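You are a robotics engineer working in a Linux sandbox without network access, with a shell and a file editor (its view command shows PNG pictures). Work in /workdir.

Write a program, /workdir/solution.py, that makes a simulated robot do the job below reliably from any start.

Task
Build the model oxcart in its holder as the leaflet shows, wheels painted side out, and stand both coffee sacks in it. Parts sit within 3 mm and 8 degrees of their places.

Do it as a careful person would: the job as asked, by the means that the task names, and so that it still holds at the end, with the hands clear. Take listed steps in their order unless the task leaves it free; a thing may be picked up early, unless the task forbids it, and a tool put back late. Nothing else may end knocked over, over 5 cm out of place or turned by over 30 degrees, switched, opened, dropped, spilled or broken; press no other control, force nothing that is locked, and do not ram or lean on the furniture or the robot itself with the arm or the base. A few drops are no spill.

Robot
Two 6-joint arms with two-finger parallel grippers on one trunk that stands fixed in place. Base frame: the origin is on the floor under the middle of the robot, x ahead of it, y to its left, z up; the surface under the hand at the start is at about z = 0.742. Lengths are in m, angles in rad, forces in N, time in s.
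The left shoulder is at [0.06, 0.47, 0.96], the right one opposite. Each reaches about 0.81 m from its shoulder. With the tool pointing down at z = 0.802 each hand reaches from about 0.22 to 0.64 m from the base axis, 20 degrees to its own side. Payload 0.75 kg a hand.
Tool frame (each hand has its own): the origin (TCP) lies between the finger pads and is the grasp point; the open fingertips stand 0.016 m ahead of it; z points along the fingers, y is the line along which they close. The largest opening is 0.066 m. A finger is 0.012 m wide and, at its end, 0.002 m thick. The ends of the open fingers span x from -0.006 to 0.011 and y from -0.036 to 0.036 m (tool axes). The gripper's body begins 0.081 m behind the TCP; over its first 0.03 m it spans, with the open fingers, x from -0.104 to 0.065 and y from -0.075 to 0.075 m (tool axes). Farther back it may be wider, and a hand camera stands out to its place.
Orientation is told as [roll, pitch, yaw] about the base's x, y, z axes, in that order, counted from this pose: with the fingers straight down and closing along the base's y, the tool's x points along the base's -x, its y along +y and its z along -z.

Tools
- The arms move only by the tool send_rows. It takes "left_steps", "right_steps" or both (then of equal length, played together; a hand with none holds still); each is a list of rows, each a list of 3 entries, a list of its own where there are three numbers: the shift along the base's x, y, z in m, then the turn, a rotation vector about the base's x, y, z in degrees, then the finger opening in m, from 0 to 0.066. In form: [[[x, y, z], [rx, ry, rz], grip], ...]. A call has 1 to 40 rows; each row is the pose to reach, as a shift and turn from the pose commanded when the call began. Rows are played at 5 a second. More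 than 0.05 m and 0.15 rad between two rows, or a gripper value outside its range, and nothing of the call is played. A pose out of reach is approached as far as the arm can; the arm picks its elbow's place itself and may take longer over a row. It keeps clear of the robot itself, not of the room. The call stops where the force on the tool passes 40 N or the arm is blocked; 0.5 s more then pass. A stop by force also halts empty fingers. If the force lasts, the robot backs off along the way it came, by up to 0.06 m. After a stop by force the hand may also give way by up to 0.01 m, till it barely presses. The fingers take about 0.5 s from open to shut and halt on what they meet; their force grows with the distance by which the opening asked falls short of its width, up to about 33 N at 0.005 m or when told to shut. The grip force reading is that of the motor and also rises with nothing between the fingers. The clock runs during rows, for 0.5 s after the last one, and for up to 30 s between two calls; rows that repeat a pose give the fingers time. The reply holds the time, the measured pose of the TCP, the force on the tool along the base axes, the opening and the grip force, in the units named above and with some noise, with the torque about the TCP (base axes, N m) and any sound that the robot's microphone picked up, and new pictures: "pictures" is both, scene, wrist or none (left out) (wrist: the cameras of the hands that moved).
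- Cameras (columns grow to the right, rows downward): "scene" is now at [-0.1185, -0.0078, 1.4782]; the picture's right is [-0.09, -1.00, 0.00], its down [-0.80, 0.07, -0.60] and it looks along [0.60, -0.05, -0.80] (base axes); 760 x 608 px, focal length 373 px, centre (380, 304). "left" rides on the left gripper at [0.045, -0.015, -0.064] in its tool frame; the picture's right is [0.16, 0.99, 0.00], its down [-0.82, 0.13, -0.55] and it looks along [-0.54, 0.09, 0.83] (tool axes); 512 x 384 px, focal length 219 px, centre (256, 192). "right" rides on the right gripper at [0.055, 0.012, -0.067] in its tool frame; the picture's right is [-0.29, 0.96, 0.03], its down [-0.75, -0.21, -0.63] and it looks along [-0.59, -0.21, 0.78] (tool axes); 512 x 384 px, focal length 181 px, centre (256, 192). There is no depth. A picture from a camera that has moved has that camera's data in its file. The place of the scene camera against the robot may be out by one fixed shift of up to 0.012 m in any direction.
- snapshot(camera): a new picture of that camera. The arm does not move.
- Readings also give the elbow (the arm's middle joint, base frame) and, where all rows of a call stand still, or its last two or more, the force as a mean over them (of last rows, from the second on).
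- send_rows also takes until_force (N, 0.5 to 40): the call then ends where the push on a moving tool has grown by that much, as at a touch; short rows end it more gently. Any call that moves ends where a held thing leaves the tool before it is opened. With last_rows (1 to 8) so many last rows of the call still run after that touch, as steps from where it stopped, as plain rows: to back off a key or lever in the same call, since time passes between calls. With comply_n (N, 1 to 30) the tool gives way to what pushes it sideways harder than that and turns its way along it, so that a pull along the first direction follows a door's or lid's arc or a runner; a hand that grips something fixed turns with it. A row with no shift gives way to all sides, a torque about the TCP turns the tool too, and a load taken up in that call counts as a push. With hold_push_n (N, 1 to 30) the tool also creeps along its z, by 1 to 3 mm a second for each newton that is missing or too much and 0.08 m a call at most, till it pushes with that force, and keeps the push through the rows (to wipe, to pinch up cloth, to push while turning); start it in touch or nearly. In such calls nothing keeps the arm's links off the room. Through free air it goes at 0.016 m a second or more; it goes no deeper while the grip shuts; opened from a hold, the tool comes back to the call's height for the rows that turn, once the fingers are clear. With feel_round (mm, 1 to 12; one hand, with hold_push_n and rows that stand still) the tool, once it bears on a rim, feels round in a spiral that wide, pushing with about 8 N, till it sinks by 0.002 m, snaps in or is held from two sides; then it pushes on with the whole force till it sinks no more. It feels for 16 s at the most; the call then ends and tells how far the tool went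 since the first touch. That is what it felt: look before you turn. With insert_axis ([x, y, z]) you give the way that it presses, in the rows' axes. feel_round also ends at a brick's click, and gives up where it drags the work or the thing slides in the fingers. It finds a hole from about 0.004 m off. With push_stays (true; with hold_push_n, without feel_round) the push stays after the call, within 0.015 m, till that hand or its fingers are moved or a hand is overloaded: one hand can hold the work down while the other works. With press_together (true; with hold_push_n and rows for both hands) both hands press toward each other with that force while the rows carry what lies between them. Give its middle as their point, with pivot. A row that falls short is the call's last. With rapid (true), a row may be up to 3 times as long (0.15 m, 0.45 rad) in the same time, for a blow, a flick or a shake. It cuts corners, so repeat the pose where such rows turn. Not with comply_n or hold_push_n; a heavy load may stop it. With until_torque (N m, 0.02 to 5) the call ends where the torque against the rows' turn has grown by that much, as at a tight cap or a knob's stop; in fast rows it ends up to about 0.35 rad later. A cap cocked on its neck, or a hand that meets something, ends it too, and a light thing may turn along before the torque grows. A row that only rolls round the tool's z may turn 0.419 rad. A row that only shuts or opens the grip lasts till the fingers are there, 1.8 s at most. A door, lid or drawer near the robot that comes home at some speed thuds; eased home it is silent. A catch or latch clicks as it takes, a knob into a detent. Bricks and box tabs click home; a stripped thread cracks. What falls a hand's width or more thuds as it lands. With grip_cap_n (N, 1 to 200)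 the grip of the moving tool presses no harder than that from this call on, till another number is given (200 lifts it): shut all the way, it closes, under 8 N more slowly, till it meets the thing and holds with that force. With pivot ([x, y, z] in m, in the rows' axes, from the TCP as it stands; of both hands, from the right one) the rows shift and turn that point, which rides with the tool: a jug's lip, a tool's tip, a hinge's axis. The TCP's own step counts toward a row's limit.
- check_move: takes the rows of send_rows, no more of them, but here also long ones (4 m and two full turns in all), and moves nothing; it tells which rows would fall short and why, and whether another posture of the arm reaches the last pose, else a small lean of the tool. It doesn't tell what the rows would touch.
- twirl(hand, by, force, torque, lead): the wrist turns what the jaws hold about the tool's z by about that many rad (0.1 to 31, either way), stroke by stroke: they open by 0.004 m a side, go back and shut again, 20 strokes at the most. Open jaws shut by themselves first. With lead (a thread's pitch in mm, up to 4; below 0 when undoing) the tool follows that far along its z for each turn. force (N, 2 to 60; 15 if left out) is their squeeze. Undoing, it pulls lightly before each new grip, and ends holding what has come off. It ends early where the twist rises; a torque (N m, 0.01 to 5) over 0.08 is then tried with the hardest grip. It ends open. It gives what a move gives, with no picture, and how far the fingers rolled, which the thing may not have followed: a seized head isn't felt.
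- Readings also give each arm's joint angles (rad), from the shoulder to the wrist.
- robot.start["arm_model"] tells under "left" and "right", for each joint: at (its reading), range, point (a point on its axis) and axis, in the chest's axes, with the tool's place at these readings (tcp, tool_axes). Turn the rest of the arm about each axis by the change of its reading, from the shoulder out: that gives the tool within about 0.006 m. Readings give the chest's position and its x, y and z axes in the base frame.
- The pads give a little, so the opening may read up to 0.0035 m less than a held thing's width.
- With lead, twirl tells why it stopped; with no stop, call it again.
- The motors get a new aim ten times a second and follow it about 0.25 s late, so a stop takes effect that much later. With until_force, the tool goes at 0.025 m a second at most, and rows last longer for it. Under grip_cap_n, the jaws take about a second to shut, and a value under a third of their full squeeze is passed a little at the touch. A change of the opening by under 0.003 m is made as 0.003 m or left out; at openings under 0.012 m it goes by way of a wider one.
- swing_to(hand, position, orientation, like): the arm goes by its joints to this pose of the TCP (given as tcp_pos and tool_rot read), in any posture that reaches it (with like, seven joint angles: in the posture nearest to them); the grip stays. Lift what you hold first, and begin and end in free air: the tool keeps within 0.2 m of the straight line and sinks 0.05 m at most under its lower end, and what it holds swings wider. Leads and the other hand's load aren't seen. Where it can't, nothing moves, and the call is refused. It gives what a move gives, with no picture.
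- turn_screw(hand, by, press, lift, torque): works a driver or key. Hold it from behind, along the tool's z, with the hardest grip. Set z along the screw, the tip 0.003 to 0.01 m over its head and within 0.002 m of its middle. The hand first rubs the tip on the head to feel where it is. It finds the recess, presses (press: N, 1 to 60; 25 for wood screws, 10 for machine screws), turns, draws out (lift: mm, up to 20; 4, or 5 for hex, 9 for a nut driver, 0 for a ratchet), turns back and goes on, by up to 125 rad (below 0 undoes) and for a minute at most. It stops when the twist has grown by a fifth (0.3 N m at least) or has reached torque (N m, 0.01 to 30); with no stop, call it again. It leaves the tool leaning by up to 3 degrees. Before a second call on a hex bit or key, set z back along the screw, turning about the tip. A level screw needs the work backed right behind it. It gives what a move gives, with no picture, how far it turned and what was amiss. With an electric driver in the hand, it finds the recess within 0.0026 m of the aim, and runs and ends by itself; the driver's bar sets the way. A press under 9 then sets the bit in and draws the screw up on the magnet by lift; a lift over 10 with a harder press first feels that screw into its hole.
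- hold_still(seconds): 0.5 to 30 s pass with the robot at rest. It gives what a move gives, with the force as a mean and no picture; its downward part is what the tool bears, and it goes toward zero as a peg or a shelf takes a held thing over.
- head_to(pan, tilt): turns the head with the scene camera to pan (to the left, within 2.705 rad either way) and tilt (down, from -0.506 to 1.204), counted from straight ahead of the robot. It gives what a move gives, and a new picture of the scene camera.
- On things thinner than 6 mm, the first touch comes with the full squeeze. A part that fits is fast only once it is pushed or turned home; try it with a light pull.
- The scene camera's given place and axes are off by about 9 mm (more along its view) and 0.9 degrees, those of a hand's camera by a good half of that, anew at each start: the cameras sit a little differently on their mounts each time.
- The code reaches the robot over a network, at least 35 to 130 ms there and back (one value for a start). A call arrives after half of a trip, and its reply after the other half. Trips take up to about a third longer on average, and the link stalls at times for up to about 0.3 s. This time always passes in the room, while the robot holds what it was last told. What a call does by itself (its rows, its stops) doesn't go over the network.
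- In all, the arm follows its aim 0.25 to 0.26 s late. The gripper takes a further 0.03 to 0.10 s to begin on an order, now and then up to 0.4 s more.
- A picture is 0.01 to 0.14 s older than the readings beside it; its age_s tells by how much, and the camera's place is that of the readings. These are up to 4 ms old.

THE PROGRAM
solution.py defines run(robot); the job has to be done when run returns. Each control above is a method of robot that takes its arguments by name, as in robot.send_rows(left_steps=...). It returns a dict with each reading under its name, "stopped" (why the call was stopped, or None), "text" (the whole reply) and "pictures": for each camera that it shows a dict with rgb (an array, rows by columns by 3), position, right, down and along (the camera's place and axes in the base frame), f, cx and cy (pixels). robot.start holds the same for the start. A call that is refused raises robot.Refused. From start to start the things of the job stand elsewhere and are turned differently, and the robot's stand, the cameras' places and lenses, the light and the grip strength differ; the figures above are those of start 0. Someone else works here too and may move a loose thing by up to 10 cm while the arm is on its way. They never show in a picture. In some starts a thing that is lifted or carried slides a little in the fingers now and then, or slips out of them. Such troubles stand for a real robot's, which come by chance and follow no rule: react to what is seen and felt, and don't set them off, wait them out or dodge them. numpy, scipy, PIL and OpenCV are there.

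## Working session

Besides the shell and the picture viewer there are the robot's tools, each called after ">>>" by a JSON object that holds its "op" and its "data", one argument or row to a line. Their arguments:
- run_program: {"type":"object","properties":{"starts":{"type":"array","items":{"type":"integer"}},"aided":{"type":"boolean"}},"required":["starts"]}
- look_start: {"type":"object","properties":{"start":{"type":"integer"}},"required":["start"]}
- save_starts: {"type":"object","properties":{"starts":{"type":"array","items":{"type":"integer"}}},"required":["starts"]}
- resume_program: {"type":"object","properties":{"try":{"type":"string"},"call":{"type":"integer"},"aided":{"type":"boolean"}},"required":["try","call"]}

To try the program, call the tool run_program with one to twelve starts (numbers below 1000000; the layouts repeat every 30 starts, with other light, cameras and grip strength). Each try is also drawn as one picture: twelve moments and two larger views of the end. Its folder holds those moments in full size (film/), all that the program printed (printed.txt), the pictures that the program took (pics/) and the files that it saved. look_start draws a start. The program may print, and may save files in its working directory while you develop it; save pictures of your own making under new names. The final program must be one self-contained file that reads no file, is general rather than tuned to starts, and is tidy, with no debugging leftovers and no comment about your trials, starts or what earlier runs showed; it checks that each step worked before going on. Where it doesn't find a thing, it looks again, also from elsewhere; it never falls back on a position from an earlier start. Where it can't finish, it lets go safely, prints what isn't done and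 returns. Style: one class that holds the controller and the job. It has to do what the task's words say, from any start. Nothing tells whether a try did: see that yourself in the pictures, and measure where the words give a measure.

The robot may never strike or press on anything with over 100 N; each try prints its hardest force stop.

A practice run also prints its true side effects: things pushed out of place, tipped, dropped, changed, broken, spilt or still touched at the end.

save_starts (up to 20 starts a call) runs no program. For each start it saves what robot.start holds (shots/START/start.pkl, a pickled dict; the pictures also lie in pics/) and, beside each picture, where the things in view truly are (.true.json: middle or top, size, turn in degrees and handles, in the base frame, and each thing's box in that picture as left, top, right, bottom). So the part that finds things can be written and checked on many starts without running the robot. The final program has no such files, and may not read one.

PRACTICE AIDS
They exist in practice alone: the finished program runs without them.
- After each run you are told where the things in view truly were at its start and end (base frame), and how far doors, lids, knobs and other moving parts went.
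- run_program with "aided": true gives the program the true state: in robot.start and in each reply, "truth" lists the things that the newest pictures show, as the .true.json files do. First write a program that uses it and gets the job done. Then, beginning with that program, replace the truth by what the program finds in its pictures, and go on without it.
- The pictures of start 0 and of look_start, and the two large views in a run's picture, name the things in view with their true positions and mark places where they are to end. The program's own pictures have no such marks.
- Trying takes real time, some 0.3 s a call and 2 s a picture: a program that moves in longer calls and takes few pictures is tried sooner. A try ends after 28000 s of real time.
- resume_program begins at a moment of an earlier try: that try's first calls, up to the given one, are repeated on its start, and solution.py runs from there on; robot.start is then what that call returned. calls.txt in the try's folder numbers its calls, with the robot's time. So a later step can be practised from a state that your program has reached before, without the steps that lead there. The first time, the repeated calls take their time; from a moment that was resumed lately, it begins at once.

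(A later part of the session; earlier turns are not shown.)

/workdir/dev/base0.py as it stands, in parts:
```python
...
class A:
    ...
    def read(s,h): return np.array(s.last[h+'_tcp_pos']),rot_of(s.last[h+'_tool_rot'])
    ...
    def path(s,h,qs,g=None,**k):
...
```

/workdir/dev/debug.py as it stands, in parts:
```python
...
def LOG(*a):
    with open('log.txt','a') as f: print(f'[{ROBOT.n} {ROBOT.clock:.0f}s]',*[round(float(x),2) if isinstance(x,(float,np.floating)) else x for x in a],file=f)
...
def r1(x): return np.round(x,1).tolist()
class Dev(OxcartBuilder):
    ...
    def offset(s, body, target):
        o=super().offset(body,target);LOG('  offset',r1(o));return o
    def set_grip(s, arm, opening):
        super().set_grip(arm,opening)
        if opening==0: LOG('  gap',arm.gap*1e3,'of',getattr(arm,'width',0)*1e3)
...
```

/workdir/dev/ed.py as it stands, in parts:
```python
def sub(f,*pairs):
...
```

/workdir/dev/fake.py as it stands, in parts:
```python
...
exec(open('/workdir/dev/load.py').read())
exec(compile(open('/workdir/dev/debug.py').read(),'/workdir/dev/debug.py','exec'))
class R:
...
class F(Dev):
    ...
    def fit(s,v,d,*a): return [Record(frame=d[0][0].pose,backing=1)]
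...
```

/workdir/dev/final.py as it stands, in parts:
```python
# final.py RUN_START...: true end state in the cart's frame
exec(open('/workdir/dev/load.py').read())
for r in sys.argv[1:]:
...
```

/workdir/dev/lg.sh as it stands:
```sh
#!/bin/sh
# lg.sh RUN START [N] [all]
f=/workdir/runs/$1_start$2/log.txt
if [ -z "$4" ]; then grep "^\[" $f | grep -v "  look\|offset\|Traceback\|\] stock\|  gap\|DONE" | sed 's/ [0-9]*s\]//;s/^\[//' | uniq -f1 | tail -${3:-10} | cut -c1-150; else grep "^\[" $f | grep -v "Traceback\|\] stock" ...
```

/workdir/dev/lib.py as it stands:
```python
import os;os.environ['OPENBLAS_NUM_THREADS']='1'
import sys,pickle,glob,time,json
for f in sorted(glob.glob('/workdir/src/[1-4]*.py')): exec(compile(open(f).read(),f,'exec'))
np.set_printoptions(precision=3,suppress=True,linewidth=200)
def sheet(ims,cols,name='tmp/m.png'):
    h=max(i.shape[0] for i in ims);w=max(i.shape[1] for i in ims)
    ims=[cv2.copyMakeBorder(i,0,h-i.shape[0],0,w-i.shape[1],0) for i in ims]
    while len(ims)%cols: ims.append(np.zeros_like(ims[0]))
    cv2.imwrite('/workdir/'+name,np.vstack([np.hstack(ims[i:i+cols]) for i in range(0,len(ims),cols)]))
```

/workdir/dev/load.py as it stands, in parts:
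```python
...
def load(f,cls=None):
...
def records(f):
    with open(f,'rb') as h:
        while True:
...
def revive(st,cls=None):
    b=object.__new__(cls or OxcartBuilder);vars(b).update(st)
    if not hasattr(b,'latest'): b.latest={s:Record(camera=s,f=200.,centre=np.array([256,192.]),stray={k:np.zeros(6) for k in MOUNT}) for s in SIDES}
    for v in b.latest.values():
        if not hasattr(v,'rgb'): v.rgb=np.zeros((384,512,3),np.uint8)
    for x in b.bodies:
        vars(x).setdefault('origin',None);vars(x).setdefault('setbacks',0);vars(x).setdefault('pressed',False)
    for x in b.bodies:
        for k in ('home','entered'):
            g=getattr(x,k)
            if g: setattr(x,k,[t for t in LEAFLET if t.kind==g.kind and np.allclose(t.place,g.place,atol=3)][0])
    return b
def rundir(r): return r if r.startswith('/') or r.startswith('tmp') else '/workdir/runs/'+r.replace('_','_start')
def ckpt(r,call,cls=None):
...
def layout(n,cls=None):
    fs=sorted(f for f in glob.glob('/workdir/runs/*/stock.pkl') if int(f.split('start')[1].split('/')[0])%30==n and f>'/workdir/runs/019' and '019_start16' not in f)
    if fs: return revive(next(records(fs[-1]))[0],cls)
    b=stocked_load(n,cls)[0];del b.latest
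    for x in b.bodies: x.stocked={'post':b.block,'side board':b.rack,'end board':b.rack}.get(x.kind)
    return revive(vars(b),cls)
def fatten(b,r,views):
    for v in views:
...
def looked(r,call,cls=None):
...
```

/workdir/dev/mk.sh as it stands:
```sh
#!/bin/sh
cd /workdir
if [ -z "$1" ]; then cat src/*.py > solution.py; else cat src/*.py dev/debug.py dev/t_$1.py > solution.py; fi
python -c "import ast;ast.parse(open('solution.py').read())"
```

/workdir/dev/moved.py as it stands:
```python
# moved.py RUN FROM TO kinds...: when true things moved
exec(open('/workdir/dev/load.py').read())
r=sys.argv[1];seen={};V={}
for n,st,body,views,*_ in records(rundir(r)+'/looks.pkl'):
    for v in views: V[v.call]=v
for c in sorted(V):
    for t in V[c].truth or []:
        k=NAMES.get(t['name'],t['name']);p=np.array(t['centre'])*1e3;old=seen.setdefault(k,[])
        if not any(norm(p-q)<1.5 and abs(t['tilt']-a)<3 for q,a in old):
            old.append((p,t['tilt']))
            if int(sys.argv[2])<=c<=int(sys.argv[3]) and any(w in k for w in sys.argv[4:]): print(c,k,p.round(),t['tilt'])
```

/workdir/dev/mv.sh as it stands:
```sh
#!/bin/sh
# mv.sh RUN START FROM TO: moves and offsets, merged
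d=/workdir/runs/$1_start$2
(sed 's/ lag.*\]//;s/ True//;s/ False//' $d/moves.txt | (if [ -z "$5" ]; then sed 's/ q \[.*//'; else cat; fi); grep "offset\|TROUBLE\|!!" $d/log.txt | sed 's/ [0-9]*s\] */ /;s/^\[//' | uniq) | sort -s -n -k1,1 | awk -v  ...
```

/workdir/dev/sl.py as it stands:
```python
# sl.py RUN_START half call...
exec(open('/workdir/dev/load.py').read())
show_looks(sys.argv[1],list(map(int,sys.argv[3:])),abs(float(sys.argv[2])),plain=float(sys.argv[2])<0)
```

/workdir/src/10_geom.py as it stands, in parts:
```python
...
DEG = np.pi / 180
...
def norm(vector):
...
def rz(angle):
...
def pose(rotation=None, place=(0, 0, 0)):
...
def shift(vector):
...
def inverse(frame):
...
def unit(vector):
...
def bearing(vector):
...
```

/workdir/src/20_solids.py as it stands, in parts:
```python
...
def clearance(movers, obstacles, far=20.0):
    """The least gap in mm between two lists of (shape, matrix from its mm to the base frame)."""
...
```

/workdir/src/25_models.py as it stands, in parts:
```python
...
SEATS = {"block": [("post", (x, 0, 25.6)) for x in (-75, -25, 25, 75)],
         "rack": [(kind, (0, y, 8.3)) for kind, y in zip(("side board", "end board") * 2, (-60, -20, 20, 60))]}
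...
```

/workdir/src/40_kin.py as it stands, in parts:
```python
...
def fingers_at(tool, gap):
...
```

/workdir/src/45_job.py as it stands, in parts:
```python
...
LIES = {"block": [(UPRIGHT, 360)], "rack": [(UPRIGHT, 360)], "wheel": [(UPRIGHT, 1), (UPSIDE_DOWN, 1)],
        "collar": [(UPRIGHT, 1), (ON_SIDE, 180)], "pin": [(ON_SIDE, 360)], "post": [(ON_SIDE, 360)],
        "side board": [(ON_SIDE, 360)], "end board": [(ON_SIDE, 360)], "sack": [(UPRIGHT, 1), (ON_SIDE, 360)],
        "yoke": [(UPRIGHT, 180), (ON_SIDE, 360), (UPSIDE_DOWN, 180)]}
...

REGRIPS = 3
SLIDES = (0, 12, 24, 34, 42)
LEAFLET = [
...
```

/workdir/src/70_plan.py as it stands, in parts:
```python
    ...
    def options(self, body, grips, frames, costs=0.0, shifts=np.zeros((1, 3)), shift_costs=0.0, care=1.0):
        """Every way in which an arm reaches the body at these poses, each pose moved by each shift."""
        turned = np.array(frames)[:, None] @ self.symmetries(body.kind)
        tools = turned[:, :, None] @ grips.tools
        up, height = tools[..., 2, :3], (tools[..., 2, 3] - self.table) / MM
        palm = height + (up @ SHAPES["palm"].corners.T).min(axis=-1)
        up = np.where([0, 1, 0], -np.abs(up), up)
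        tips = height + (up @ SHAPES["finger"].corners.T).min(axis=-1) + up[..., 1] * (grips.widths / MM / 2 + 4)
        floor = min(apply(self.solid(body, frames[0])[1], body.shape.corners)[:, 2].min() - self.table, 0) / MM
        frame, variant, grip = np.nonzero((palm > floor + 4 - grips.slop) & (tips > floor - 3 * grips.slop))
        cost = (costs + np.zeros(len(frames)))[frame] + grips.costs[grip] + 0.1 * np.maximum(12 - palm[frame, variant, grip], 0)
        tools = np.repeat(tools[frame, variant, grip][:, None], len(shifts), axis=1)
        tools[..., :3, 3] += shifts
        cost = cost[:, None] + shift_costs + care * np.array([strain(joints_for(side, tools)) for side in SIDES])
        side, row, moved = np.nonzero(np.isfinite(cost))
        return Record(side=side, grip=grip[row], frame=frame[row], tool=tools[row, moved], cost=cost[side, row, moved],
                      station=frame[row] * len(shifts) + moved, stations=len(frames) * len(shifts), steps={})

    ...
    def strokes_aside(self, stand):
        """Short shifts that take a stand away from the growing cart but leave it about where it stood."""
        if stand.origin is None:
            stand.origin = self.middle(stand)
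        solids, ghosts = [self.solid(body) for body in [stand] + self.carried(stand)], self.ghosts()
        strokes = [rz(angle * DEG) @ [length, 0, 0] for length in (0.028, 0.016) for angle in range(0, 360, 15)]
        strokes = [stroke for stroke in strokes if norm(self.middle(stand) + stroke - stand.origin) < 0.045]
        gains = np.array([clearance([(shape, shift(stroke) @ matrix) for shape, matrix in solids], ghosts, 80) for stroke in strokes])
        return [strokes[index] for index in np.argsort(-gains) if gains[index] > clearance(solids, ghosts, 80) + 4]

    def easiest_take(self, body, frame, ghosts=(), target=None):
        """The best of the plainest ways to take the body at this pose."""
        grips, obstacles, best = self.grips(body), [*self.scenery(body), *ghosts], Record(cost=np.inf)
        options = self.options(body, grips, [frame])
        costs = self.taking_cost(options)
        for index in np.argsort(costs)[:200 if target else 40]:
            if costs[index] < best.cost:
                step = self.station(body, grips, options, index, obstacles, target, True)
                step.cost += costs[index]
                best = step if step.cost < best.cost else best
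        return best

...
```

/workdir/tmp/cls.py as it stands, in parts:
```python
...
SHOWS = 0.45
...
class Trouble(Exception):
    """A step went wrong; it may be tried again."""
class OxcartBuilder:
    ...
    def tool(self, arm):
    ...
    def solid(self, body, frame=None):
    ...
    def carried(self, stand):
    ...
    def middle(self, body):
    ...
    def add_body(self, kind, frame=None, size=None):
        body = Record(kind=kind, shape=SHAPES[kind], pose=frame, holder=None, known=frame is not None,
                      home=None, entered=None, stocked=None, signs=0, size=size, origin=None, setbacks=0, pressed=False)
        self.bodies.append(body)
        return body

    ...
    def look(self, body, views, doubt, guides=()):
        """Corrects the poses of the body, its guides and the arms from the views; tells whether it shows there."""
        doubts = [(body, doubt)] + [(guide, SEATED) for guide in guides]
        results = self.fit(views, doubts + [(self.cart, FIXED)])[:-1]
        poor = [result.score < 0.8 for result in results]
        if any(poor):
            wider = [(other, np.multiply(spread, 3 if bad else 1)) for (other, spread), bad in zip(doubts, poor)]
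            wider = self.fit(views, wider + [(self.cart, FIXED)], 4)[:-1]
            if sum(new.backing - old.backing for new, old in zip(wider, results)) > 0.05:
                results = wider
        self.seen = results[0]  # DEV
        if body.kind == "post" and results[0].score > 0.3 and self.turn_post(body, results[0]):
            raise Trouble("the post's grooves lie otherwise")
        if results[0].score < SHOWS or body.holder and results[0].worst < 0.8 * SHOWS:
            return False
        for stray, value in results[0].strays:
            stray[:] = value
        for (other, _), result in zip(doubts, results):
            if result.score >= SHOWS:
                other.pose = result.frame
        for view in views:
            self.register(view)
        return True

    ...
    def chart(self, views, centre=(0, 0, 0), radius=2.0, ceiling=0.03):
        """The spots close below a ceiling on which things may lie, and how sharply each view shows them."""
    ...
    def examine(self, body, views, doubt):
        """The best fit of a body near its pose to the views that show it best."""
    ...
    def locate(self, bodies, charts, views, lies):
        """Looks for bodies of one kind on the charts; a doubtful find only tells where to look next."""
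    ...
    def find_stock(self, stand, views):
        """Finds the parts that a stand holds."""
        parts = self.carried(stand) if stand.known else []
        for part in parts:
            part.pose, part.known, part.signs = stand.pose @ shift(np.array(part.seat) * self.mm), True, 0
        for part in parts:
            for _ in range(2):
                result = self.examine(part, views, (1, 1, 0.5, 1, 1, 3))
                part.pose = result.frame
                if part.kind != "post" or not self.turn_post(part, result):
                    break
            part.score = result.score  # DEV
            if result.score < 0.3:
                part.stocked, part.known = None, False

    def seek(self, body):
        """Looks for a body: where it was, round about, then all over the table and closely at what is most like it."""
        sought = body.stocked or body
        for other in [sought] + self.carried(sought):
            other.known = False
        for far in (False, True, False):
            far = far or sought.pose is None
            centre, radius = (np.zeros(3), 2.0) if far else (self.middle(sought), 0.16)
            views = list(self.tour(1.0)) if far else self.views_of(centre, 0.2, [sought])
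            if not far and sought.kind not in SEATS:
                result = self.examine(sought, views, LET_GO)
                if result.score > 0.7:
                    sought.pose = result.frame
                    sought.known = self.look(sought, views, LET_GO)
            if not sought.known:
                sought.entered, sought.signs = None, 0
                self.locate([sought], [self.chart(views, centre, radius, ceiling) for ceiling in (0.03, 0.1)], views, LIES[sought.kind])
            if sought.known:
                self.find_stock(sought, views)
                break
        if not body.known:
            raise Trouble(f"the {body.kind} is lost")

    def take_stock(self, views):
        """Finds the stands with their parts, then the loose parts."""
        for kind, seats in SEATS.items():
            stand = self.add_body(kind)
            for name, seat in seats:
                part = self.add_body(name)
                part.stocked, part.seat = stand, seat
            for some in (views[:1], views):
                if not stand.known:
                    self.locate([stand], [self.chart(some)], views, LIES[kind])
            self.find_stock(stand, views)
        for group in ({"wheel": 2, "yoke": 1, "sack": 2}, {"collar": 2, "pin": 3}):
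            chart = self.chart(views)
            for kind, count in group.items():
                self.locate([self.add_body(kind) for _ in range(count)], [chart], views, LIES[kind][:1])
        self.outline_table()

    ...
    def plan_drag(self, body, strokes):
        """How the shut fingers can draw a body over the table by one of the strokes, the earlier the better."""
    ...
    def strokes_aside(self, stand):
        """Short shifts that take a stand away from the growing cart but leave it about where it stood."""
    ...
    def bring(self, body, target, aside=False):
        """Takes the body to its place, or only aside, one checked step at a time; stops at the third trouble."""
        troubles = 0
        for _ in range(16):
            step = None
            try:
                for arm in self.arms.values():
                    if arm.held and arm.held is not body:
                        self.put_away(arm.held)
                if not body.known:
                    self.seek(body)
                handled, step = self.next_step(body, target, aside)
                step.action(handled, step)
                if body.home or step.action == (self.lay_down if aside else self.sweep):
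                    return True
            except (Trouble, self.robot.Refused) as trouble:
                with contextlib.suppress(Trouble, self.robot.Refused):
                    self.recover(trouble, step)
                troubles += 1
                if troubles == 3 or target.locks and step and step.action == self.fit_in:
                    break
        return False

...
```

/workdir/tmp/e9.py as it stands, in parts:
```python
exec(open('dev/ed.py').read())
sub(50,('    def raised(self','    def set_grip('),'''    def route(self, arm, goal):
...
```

```bash
cd /workdir && dev/lg.sh 027 118 60 68 | cut -c1-400 | sed 's/\[[^]]*\] \[/[/' ; cat > tmp/a.py <<'E'
exec(open('/workdir/dev/load.py').read())
st,views=next(records(rundir('027_118')+'/stock.pkl'))
b=revive(st);views=fatten(b,'027_118',views)
for x in b.bodies:
    if 'board' in x.kind or x.kind=='rack': print(x.kind,x.known,x.pose[:3,3]*1e3,round(bearing(x.pose[:,0])/DEG),getattr(x,'score',0))
rack=[x for x in b.bodies if x.kind=='rack'][0]
for x in b.bodies[b.bodies.index(rack):]: x.known=False
for some in (views[:1],views):
    rack.known=False
    b.locate([rack],[b.chart(some)],views,LIES['rack'])
    for r in b.tried: print(r.frame[:3,3]*1e3,round(bearing(r.frame[:,0])/DEG),round(r.score,2),round(r.backing,2),r.count)
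    print(np.array(b.rated))
E
python tmp/a.py; grep -n -i "rack\|SEATS\|block" src/25_models.py
```

```text
67 PLAN 2 collar aside pR33>lR33>pL22>fL-69 [616.4 -155.3 749.6]
rack True [ 476.85 -217.8   749.5 ] 25 0
side board True [ 503.4  -271.68  757.3 ] 25 0.9020667906142942
end board True [ 486.69 -236.29  757.43] 25 0.8782980827882851
side board True [ 468.97 -200.52  757.66] 25 0.8891052873072962
end board True [ 450.75 -164.24  757.74] 26 0.36096944239125817
[ 491.19 -255.97  749.17] -156 0.76 0.42 2889
[ 476.85 -217.8   749.5 ] 25 0.74 0.44 2756
[ 511.87 -290.03  749.07] 25 0.72 0.4 2819
[ 527.62 -325.48  749.04] -155 0.62 0.33 2573
[331.65 110.52 749.4 ] 91 0.22 0.1 2476
[0.19 0.16 0.13 0.12 0.1 ]
[ 494.75 -254.26  749.28] -155 0.93 0.56 2908
[ 511.88 -289.9   748.98] 25 0.74 0.43 2811
[ 477.51 -218.14  749.35] 25 0.74 0.44 2784
[ 528.6  -324.94  749.01] -154 0.62 0.33 2574
[ 513.31 -241.15  749.9 ] -146 0.5 0.25 2836
[0.37 0.3  0.26 0.24 0.2 ]
57:SEATS = {"block": [("post", (x, 0, 25.6)) for x in (-75, -25, 25, 75)],
58:         "rack": [(kind, (0, y, 8.3)) for kind, y in zip(("side board", "end board") * 2, (-60, -20, 20, 60))]}
69:    "block": make_shape([(box(100, (-85, 25), (0, 25.6)), "plain")], [hole(ring(2.5, 25.6, 12, x, -60)) for x in (-50, 0, 50)]),
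70:    "rack": make_shape([(box(45, 85, (0, 18.9)), "plain")]),
```

```bash
cd /workdir && dev/mv.sh 027 118 211 224 | cut -c1-200; python dev/moved.py 027_118 160 300 board; cat > tmp/a.py <<'E'
exec(open('/workdir/dev/load.py').read())
b=ckpt('027_118',211);rack=[x for x in b.bodies if x.kind=='rack'][0]
for x in b.bodies:
    if x is rack or x.stocked is rack: x.known=True
for i in range(3):
    s=b.plan_drag(rack,b.strokes_aside(rack))
    print(s.stroke,s.tool[:3,2],[round(clearance(fingers_at(shift(u*s.stroke)@s.tool,0),[b.solid(x) for x in [rack]+b.carried(rack)],30),1) for u in (0,.5,1)])
E
python tmp/a.py; grep -n "def free_way" -A14 src/20_solids.py
```

```text
212 r - go [111.1 -75.1 14.0] err [-0.5 -0.6 0.5]
214 r - go [-7.7 70.2 -39.2] err [1.0 0.3 1.4]
217 r - go [108.1 -20.8 -37.2] err [1.7 -1.1 2.0]
219 r - 0.008 go [-0.9 1.0 -31.6] err [-1.9 -1.3 -1.1]
220 r - 0.008 go [1.9 1.3 1.1] err [0.8 -0.0 -0.4]
221 r - 0.003 go [-16.8 0.0 -7.6] err [2.7 -2.5 -0.8]
222 r - 0.008 go [-0.0 0.0 38.0] err [-2.4 3.1 -4.2]
223 r - go [-97.0 -117.6 65.9] err [0.5 -0.4 -0.4]
194 side board [ 459. -199.  785.] 0
194 side board [ 497. -269.  785.] 0
194 end board [ 464. -242.  785.] 0
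194 end board [ 516. -304.  785.] 0
213 side board [ 457. -199.  785.] 0
213 side board [ 494. -266.  785.] 7
213 end board [ 462. -242.  785.] 0
232 side board [ 454. -197.  785.] 0
232 side board [ 492. -264.  785.] 7
232 end board [ 460. -240.  785.] 0
232 end board [ 513. -301.  785.] 0
249 side board [ 452. -197.  785.] 0
249 end board [ 458. -240.  785.] 0
286 side board [ 448. -195.  785.] 0
286 side board [ 485. -263.  785.] 7
286 end board [ 453. -239.  785.] 0
286 end board [ 501. -302.  785.] 0
[-0.02  0.    0.  ] [ 0.13  0.33 -0.94] [3.6, -0.6, -2.1]
[-0.02  0.    0.  ] [ 0.1  -0.11 -0.99] [5.3, -0.8, -7.1]
[-0.02  0.    0.  ] [-0.04 -0.02 -1.  ] [5.2, -2.2, -6.9]
114:def free_way(solids, starts, ends):
115-    """The same for lines in the base frame and a list of solids."""
116-    backs = [(shape, np.linalg.inv(matrix)) for shape, matrix in solids]
117-    return np.min([cast(shape, apply(back, starts), apply(back, ends)) for shape, back in backs], axis=0)
118-
119-
120-SMOOTH, CREASE, MARK = range(3)
121-COLOURS = {"plain": (120, 120, 120), "black": (35, 35, 33), "hole": (60, 30, 15), "orange": (205, 100, 25),
122-           "blue": (40, 65, 130), "yellow": (210, 165, 35), "red": (165, 45, 30), "brass": (140, 105, 25),
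123-           "pale": (185, 135, 65), "brown": (105, 62, 45), "burlap": (135, 108, 58), "white": (210, 205, 190)}
124-PAINTS, PALETTE = list(COLOURS), np.array(list(COLOURS.values()), np.float32)
125-
```

```bash
cd /workdir && dev/lg.sh 027 111 85 100 | cut -c1-260; dev/mv.sh 027 111 85 100 | cut -c1-200;  dev/lg.sh 027 111 707 750 | cut -c1-160; python dev/sl.py 027_111 50 88 90 92
```

```text
85 DONE collar
85 PLAN 4 pin aside pL-50>lL-44>pL11>fL-79d4 [389.6 -27.0 752.1]
88 look pin 0.87/0.47 lP58:0.9 lC238:0.5 d [-2.4 -0.7 0.9 -0.0 -0.5 -0.0] w [-2.4 -0.7 0.9]
90 look pin 0.86/0.48 lP57:0.9 lC241:0.5 lP59:0.8 lC208:0.6 d [0.8 0.5 -0.2 -0.1 -0.6 0.0] w [0.8 0.5 -0.2]
93 look pin 0.85/0.45 lP57:0.9 lC248:0.7 lP59:0.9 lC210:0.7 lP56:0.8 lC189:0.7 d [0.4 1.3 -0.2 -0.0 -0.4 1.0] w [0.4 1.3 -0.2]
94 !! send_rows stopped in row 1 (left hand): the force on the tool passed its limit at 54 N (the readings are from after the stop); the commanded pose is now the measured one ['stopped in r
96 TROUBLE stopped in row 1 (left hand): the force on the tool passed its limit at 54 N (the readings are from after the stop); the commanded pose is now the measured one
97 PLAN 4 pin aside pL-51>lL-44>pL11>fL-79d4 [388.5 -26.0 752.6]
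100 look pin 0.31/0.10 lP55:0.3 lC244:0.7 d [0.0 0.0 0.0 0.0 0.0 0.0] w [0.0 0.0 0.0]
100 TROUBLE the pin isn't where it was
85 l - 0.008 go [-3.1 -1.2 39.9] err [0.2 0.5 -1.1]
87 l - go [-93.9 -246.4 -5.8] err [0.2 -1.1 0.5]
89 l - 0.008 go [10.3 -10.2 -13.4] err [0.1 -1.3 1.7]
91 l - 0.008 go [11.3 -6.9 -13.7] err [-0.1 -0.5 1.1]
92 l - 0.008 go [0.1 0.5 -1.1] err [0.1 -0.7 0.7]
94 !! send_rows stopped in row 1 (left hand): the force on the tool passed its limit at 54 N (the readings are from after the stop); the commanded pos
96 TROUBLE stopped in row 1 (left hand): the force on the tool passed its limit at 54 N (the readings are from after the stop); the commanded pose is 
97 l - 0.008 go [-24.2 17.8 25.5] err [-0.3 0.7 -4.1]
99 l - go [-5.8 -6.9 3.5] err [-0.5 -2.2 1.1]
100 TROUBLE the pin isn't where it was
707 look side 0.98/0.67 rS161:1.0 rC0:0.0 d [0.2 0.0 -0.3 0.0 0.5 0.0] w [-0.1 -0.0 0.3]
707 PLAN 11 side board  fR8 [521.6 -311.6 780.7]
713 look side 0.95/0.68 lP176:0.6 lC130:0.9 rS161:1.0 rP2:0.0 rP0:0.0 rC53:0.7 d [0.5 0.1 -0.2 -0.1 0.1 0.0] w [-0.1 -0.0 -0.2]
716 look side 0.98/0.73 lP179:0.6 lC133:0.9 rS163:1.0 rP0:0.0 rP2:0.0 rC54:0.7 d [-0.0 -0.1 -0.1 0.1 0.1 0.1] w [-0.4 -0.2 -0.1]
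717 offset [45.9 2.8 1.9]
719 look side 0.95/0.69 lP177:0.6 lC136:0.9 rS151:1.0 rP0:0.0 rP30:0.4 rC51:0.9 d [6.3 0.0 0.3 -0.1 8.5 0.1] w [6.3 -0.3 0.9]
719 offset [46.8 8.5 8.8]
719 offset [46.8 8.5 8.8]
719 TROUBLE out of reach
720 gap 3.7 of 4.61
723 look side 0.96/0.71 lS317:0.9 lC133:0.9 rS150:1.0 rC68:0.8 d [-0.5 0.0 0.4 -0.1 -0.2 -0.0] w [-0.2 0.1 0.3]
723 FAILED side board
723 REVIEW
730 offset [-0.1 7.3 24.3]
730 offset [-0.1 7.3 24.3]
730 look post 0.94/0.35 lP148:0.8 lC132:0.9 lP202:0.6 lC65:0.9 lP181:0.6 lC205:0.8 d [-0.6 0.6 -0.0 0.2 -0.1 -0.1] w [-0.6 0.6 -0.0]
730 offset [0.5 0.8 0.5]
730 offset [1.1 0.7 0.9]
730 offset [1.1 0.7 0.9]
730 look post 0.79/0.29 lP112:0.5 lC205:0.8 lP115:0.8 lC132:0.9 lP202:0.4 lC66:0.9 d [-0.0 -0.2 -0.2 0.0 0.0 0.1] w [-0.0 -0.2 -0.2]
730 offset [1.1 0.3 1.0]
730 PLAN 11 side board  hL53>hR60>fR11 [346.2 -515.0 1049.6]
738 look side 0.90/0.65 lS370:0.9 lC145:0.6 lS319:0.9 lC192:0.8 rS148:1.0 rC35:1.0 d [-0.8 -0.0 0.7 -0.1 0.3 -0.0] w [0.5 1.4 -0.3]
742 look side 0.96/0.74 lS100:0.9 lC174:0.8 rS147:1.0 rC37:1.0 d [0.4 0.0 -0.5 0.0 -0.0 -0.0] w [-0.4 -0.2 0.8]
746 look side 0.95/0.72 rS148:1.0 rC37:1.0 lS105:0.9 lC151:0.9 rS148:1.0 rC37:1.0 d [0.0 0.0 -0.1 0.0 0.2 -0.0] w [-0.0 0.1 -0.2]
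750 look side 0.96/0.72 rS149:1.0 rC39:1.0 lS115:1.0 lC138:0.9 rS149:1.0 rC39:1.0 d [0.2 -0.0 -0.3 0.0 0.3 0.0] w [0.0 0.2 0.0]
```

View /workdir/tmp/m.png

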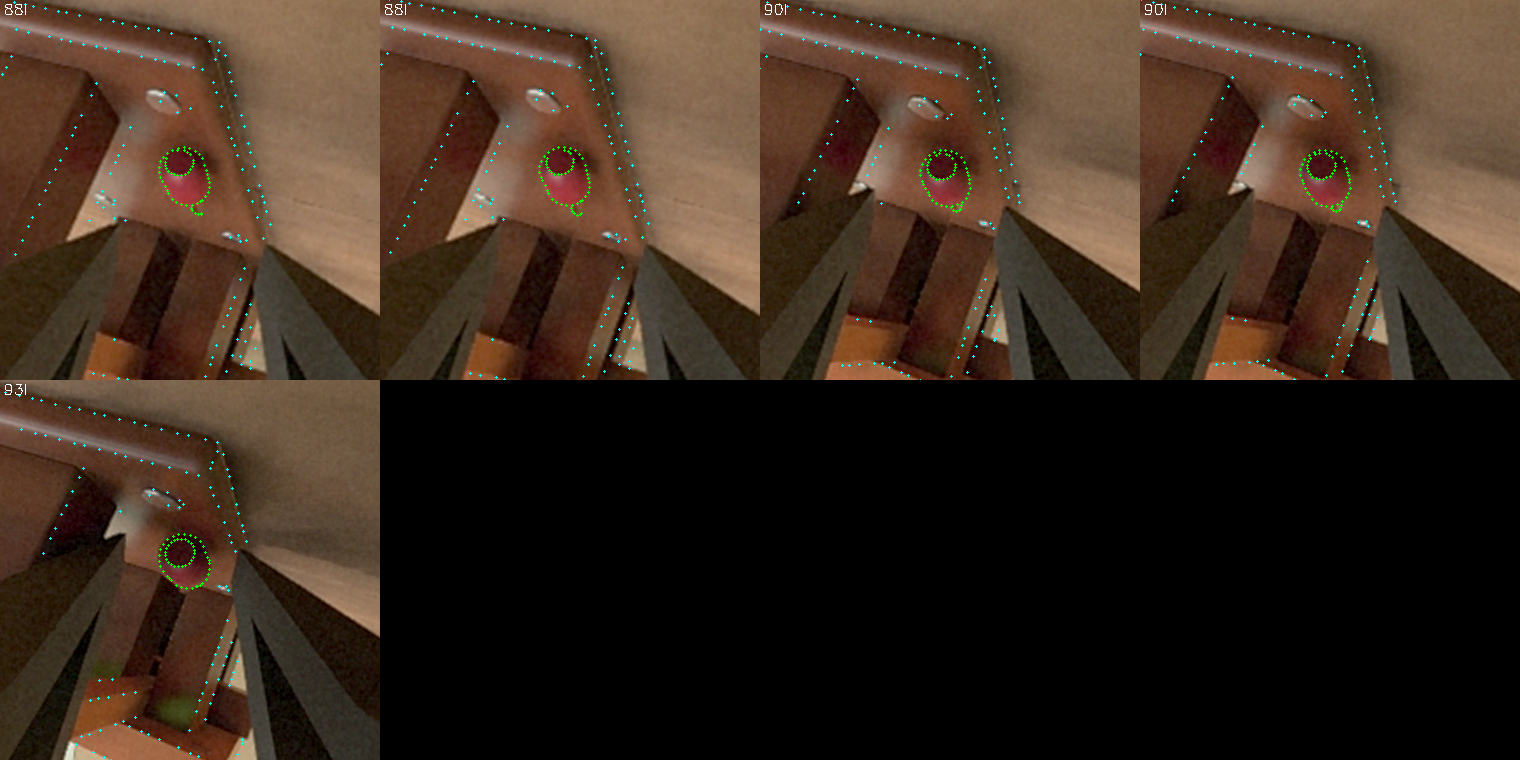

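```bash
cd /workdir && cat > tmp/e.py <<'E'
exec(open('dev/ed.py').read())
sub(50,'''size=size, origin=None, setbacks=0, pressed=False)''','''size=size, origin=None, setbacks=0, mishaps=[],
                      pressed=False)''')
sub(60,'''        if results[0].score < SHOWS or body.holder and results[0].worst < 0.8 * SHOWS:
''','''        needed = SHOWS - 0.04 * min(len(body.mishaps), 3)
        if results[0].score < needed or body.holder and results[0].worst < 0.8 * needed:
''','''        for (other, _), result in zip(doubts, results):
            if result.score >= SHOWS:
                other.pose = result.frame
''','''        body.pose = results[0].frame
        for guide, result in zip(guides, results[1:]):
            earlier, guide.pose = guide.pose, result.frame
            if result.score < SHOWS or (np.abs(self.offset(guide, guide.home)) > (3, 3, 8)).any():
                guide.pose = earlier
''')
sub(65,'''            for some in (views[:1], views):
                if not stand.known:
                    self.locate([stand], [self.chart(some)], views, LIES[kind])
''','''            self.locate([stand], [self.chart(views[:1]), self.chart(views)], views, LIES[kind])
''')
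sub(70,'''        side, row, moved = np.nonzero(np.isfinite(cost))
''','''        for tool in body.mishaps:
            cost += 1.5 * np.exp(-(((tools - tool) * [2, 2, 2, 30]) ** 2).sum(axis=(-2, -1)))
        side, row, moved = np.nonzero(np.isfinite(cost))
''',('''        strokes = [rz(angle * DEG) @ [length, 0, 0] for length in (0.028, 0.016)''','''    def easiest_take'''),
'''        strokes = [rz(bearing(stand.pose[:, 0]) + (face + skew) * DEG) @ [length, 0, 0]
                   for length in (0.028, 0.014) for face in range(0, 360, 90) for skew in (-20, 0, 20)]
        strokes = [stroke for stroke in strokes if norm(self.middle(stand) + stroke - stand.origin) < 0.043]
        gains = np.array([clearance([(shape, shift(stroke) @ matrix) for shape, matrix in solids], ghosts, 80)
                          for stroke in strokes]) - clearance(solids, ghosts, 80)
        return [strokes[index] + IDLE_STROKE * unit(strokes[index]) for index in np.argsort(-gains) if gains[index] > 4]

''')
sub(45,'''REGRIPS = 3
''','''# How often a part may be gripped anew on its way, and how far the fingers push before a stand follows.
REGRIPS, IDLE_STROKE = 3, 0.009
''')
sub(80,'''                troubles += 1
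''','''                troubles += 1
                body.mishaps += [step.tool] if step and step.arm else []
''')
sub('dev/load.py',"vars(x).setdefault('origin',None);","vars(x).setdefault('origin',None);vars(x).setdefault('mishaps',[]);")
sub('dev/debug.py',"o=super().offset(body,target);LOG('  offset',r1(o));return o","o=super().offset(body,target)\n        if sys._getframe(1).f_code.co_name!='look': LOG('  offset',r1(o))\n        return o")
E
cat dev/ed.py; python tmp/e.py; grep -n "def strokes_aside" -A16 src/70_plan.py
```

```text
def sub(f,*pairs):
    import glob
    f=glob.glob('/workdir/src/%s_*.py'%f)[0] if isinstance(f,int) else f
    s=open(f).read()
    for a,b in zip(pairs[::2],pairs[1::2]):
        if isinstance(a,tuple):
            i=s.index(a[0]);j=s.index(a[1],i+1) if a[1] else len(s);s=s[:i]+b+s[j:]
        else:
            assert a in s,(f,a)
            s=s.replace(a,b)
    open(f,'w').write(s)
349:    def strokes_aside(self, stand):
350-        """Short shifts that take a stand away from the growing cart but leave it about where it stood."""
351-        if stand.origin is None:
352-            stand.origin = self.middle(stand)
353-        solids, ghosts = [self.solid(body) for body in [stand] + self.carried(stand)], self.ghosts()
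354-        strokes = [rz(bearing(stand.pose[:, 0]) + (face + skew) * DEG) @ [length, 0, 0]
355-                   for length in (0.028, 0.014) for face in range(0, 360, 90) for skew in (-20, 0, 20)]
356-        strokes = [stroke for stroke in strokes if norm(self.middle(stand) + stroke - stand.origin) < 0.043]
357-        gains = np.array([clearance([(shape, shift(stroke) @ matrix) for shape, matrix in solids], ghosts, 80)
358-                          for stroke in strokes]) - clearance(solids, ghosts, 80)
359-        return [strokes[index] + IDLE_STROKE * unit(strokes[index]) for index in np.argsort(-gains) if gains[index] > 4]
360-
361-    def easiest_take(self, body, frame, ghosts=(), target=None):
362-        """The best of the plainest ways to take the body at this pose."""
363-        grips, obstacles, best = self.grips(body), [*self.scenery(body), *ghosts], Record(cost=np.inf)
364-        options = self.options(body, grips, [frame])
365-        costs = self.taking_cost(options)
```

```bash
cd /workdir && cat > tmp/a.py <<'E'
exec(open('/workdir/dev/load.py').read())
import time
fs=sorted(glob.glob('/workdir/runs/02[5-7]_*/stock.pkl'))[int(sys.argv[1])::2]
for f in fs:
    st,views=next(records(f));r=os.path.dirname(f)
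    b=revive(st);views=fatten(b,r,views);old={x.kind:x.pose for x in b.bodies}
    b.bodies=b.bodies[:3];t=time.time();out=[]
    for kind, seats in SEATS.items():
        stand = b.add_body(kind)
        for name, seat in seats:
            part = b.add_body(name)
            part.stocked, part.seat = stand, seat
        parts=b.carried(stand)
        b.locate([stand], [b.chart(views[:1]), b.chart(views)], views, LIES[kind])
        s=sorted({round(x.score,1) for x in b.tried})[::-1][:2]
        b.find_stock(stand, views)
        out+=[round(norm((stand.pose-old[kind])[:3,3])*1e3),s,np.array([p.score for p in parts])]
    print(r[14:],round(time.time()-t),*out,flush=True)
E
python tmp/a.py 0 > tmp/o0 & python tmp/a.py 1 > tmp/o1; wait; cat tmp/o0 tmp/o1
```

```text
Still running in the background as job /tmp/bash_jobs.1000/2b2cd880092c (pid 12601).
```

```bash
cd /workdir && sleep 100; cat tmp/o0 tmp/o1
```

```text
025_start42 372 0 [0.8, 0.6] [1.01 1.02 1.05 1.16] 0 [0.9, 0.6] [0.86 0.79 0.79 0.81]
025_start45 368 0 [0.7, 0.5] [0.82 0.85 0.89 0.89] 0 [0.9, 0.7] [0.9  0.86 0.86 0.87]
```

```bash
cd /workdir && kill -- -$(cat /tmp/bash_jobs.1000/2b2cd880092c/pid); cat > tmp/e.py <<'E'
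exec(open('dev/ed.py').read())
sub(65,'''            self.locate([stand], [self.chart(views[:1]), self.chart(views)], views, LIES[kind])
''','''            self.locate([stand], [self.chart(views[:1])], views, LIES[kind])
            area, stand.known = (self.middle(stand), 0.07) if stand.known else (), False
            self.locate([stand], [self.chart(views, *area)], views, LIES[kind])
''')
sub('tmp/a.py','''        b.locate([stand], [b.chart(views[:1]), b.chart(views)], views, LIES[kind])
''','''        b.locate([stand], [b.chart(views[:1])], views, LIES[kind])
        area, stand.known = (b.middle(stand), 0.07) if stand.known else (), False
        b.locate([stand], [b.chart(views, *area)], views, LIES[kind])
''')
E
python tmp/e.py; export OPENBLAS_NUM_THREADS=1; timeout 550 python tmp/a.py 0 > tmp/o0 & timeout 550 python tmp/a.py 1 > tmp/o1; wait; cat tmp/o0 tmp/o1
```

```text
025_start42 54 0 [0.8, 0.6] [1.01 1.02 1.05 1.16] 0 [0.9, 0.6] [0.86 0.79 0.79 0.81]
025_start46 52 0 [0.8, 0.6] [1.07 1.08 1.04 1.1 ] 0 [0.9, 0.8] [0.93 0.86 0.91 0.9 ]
025_start58 55 0 [0.8, 0.6] [1.12 1.16 1.17 1.2 ] 0 [0.9, 0.7] [0.91 0.85 0.91 0.9 ]
025_start62 55 0 [0.7, 0.5] [0.96 0.95 0.9  1.06] 0 [0.9, 0.6] [0.89 0.8  0.87 0.85]
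026_start38 55 0 [0.8, 0.5] [0.92 1.   0.97 1.03] 0 [0.9, 0.7] [0.82 0.86 0.89 0.88]
026_start49 56 0 [0.8, 0.6] [1.04 0.98 1.01 1.11] 0 [0.9, 0.7] [0.86 0.85 0.87 0.8 ]
026_start52 68 0 [0.8, 0.5] [0.97 1.04 1.09 1.12] 0 [0.9, 0.7] [0.93 0.89 0.91 0.89]
026_start83 60 0 [0.7, 0.5] [0.95 0.94 1.05 1.  ] 0 [0.9, 0.7] [0.92 0.88 0.87 0.87]
027_start100 53 0 [0.7, 0.5] [1.07 1.07 0.99 1.16] 0 [0.9, 0.6] [0.84 0.75 0.82 0.81]
025_start45 54 0 [0.7, 0.5] [0.82 0.85 0.89 0.89] 0 [0.9, 0.7] [0.9  0.86 0.86 0.87]
025_start53 57 0 [0.8, 0.6] [1.08 1.09 1.13 1.17] 0 [0.9, 0.7] [0.94 0.88 0.89 0.92]
025_start61 58 0 [0.8, 0.6] [1.1  1.04 1.01 1.2 ] 0 [1.0, 0.8] [0.92 0.91 0.9  0.9 ]
025_start99 54 0 [0.7, 0.5] [0.96 0.96 0.91 0.96] 0 [0.9, 0.7] [0.87 0.85 0.87 0.88]
026_start43 55 0 [0.8, 0.6] [1.01 0.95 0.9  0.98] 0 [0.9, 0.7] [0.86 0.86 0.91 0.87]
026_start50 56 0 [0.8, 0.6] [1.07 1.04 1.06 1.11] 0 [0.9, 0.7] [0.86 0.85 0.92 0.83]
026_start54 55 0 [0.8, 0.6] [1.21 1.15 1.07 1.1 ] 0 [0.9, 0.7] [0.93 0.87 0.89 0.85]
026_start88 62 0 [0.7, 0.6] [0.99 1.08 1.1  1.06] 0 [0.9, 0.7] [0.87 0.86 0.85 0.87]
027_start104 55 0 [0.8, 0.5] [1.03 1.03 1.06 1.15] 0 [0.9, 0.7] [0.91 0.8  0.85 0.81]
```

```bash
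cd /workdir && cat > tmp/a.py <<'E'
exec(open('/workdir/dev/load.py').read())
b=ckpt('027_118',283)
for x in b.bodies:
    if 'board' in x.kind or x.kind=='rack': print(x.kind,x.known,bool(x.stocked),x.pose[:3,3]*1e3,round(bearing(x.pose[:,0])/DEG),getattr(x,'score',0))
for c in (215,233,251):
    b,rack,views,*_=looked('027_118',c)
    for p in b.carried(rack):
        out=[]
        for d in ((1,1,.5,1,1,3),(5,5,.5,3,3,2)):
            p.pose=rack.pose@shift(np.array(p.seat)*b.mm)
            r=b.examine(p,views,d);out+=[round(r.score,2),(inverse(p.pose)@r.frame)[:3,3]*1e3]
        print(c,p.kind,*out)
E
OPENBLAS_NUM_THREADS=1 python tmp/a.py
```

```text
rack False False [ 475.15 -256.46  749.6 ] -152 0
side board False True [ 447.38 -203.52  757.83] -152 0.9129951199583909
end board False True [ 464.05 -238.78  758.  ] -151 0.5178173834203594
side board False True [ 483.77 -273.18  758.03] -151 0.5877562268635785
end board False True [ 500.85 -310.09  757.44] -151 0.8180319674282095
215 side board 0.92 [-0.78  0.21  0.09] 0.91 [-1.15  0.18  0.05]
215 end board 0.66 [ 0.64 -0.   -0.07] 0.68 [4.15 0.51 0.02]
215 side board 0.81 [-1.08 -1.18 -0.13] 0.82 [-0.69 -2.31  0.12]
215 end board 0.87 [-0.45  0.19  0.13] 0.87 [-0.74  0.27  0.1 ]
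233 side board 0.93 [-0.55 -0.51  0.06] 0.93 [-0.89 -0.77 -0.01]
233 end board 0.52 [ 0.85 -0.25 -0.21] 0.91 [15.61 -0.49 -0.06]
233 side board 0.81 [-1.23 -1.4  -0.11] 0.93 [-0.61 -0.    0.08]
233 end board 0.92 [-0.03 -0.48  0.02] 0.9 [ 0.04 -0.54  0.02]
251 side board 0.95 [-0.76 -0.75  0.12] 0.95 [-1.35 -1.08  0.05]
251 end board 0.64 [ 0.85 -0.9  -0.1 ] 0.59 [14.82  0.08 -0.03]
251 side board 0.87 [-0.72 -2.37 -0.  ] 0.89 [-1.04 -3.7   0.12]
251 end board 0.87 [-0.49 -0.48 -0.05] 0.87 [-0.6  -0.7  -0.06]
```

```bash
cd /workdir && cat > tmp/e.py <<'E'
exec(open('dev/ed.py').read())
sub(65,'''                result = self.examine(part, views, (1, 1, 0.5, 1, 1, 3))
''','''                result = self.examine(part, views, (1, 1, 0.5, 1, 1, 3))
                if result.score < 0.75:
                    result = max(result, self.examine(part, views, (6, 6, 0.5, 3, 3, 2)), key=lambda fit: fit.backing)
''','if result.score < 0.3:','if result.score < SHOWS:',
'''        if not body.known:
            raise Trouble(f"the {body.kind} is lost")''','''        if not body.known:
            body.stocked = body.stand if sought is body else body.stocked
            raise Trouble(f"the {body.kind} is lost")''',
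'part.stocked, part.seat = stand, seat','part.stand, part.stocked, part.seat = stand, stand, seat')
sub(50,'''home=None, entered=None, stocked=None, signs=0, size=size, origin=None, setbacks=0, mishaps=[],
                      pressed=False)''','''size=size, home=None, entered=None, stand=None, stocked=None, origin=None,
                      signs=0, setbacks=0, mishaps=[], pressed=False)''')
sub('dev/load.py',"vars(x).setdefault('origin',None);","vars(x).setdefault('origin',None);vars(x).setdefault('stand',x.stocked);")
E
python tmp/e.py; dev/mk.sh job; export OPENBLAS_NUM_THREADS=1; (python dev/fake.py 28 25 26 2>&1 | tail -4 | cut -c1-300) & (python dev/fake.py 27 29 0 2>&1 | tail -4 | cut -c1-300); wait
```

```text
27 []: pi~ wh wh co co pi pi po po po po si si en en yo pi sa sa 433 1221 66
29 []: (drag)co~ co~ pi~ (drag)wh wh co co pi pi po po po po si si en en yo pi sa sa 440 1266 100
0 []: co~ pi~ wh wh co co pi pi po po po po si si en en yo pi sa sa 394 1105 55
28 []: co~ co~ wh (drag)wh co co pi pi po po po po si si en en yo pi sa sa 450 1301 92
25 []: (drag)co~ pi~ pi~ wh wh co co pi pi po po po po si si en en yo pi sa sa 445 1228 107
26 []: pi~ wh wh co co pi pi po po po po si si en en yo pi sa sa 439 1272 55
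```

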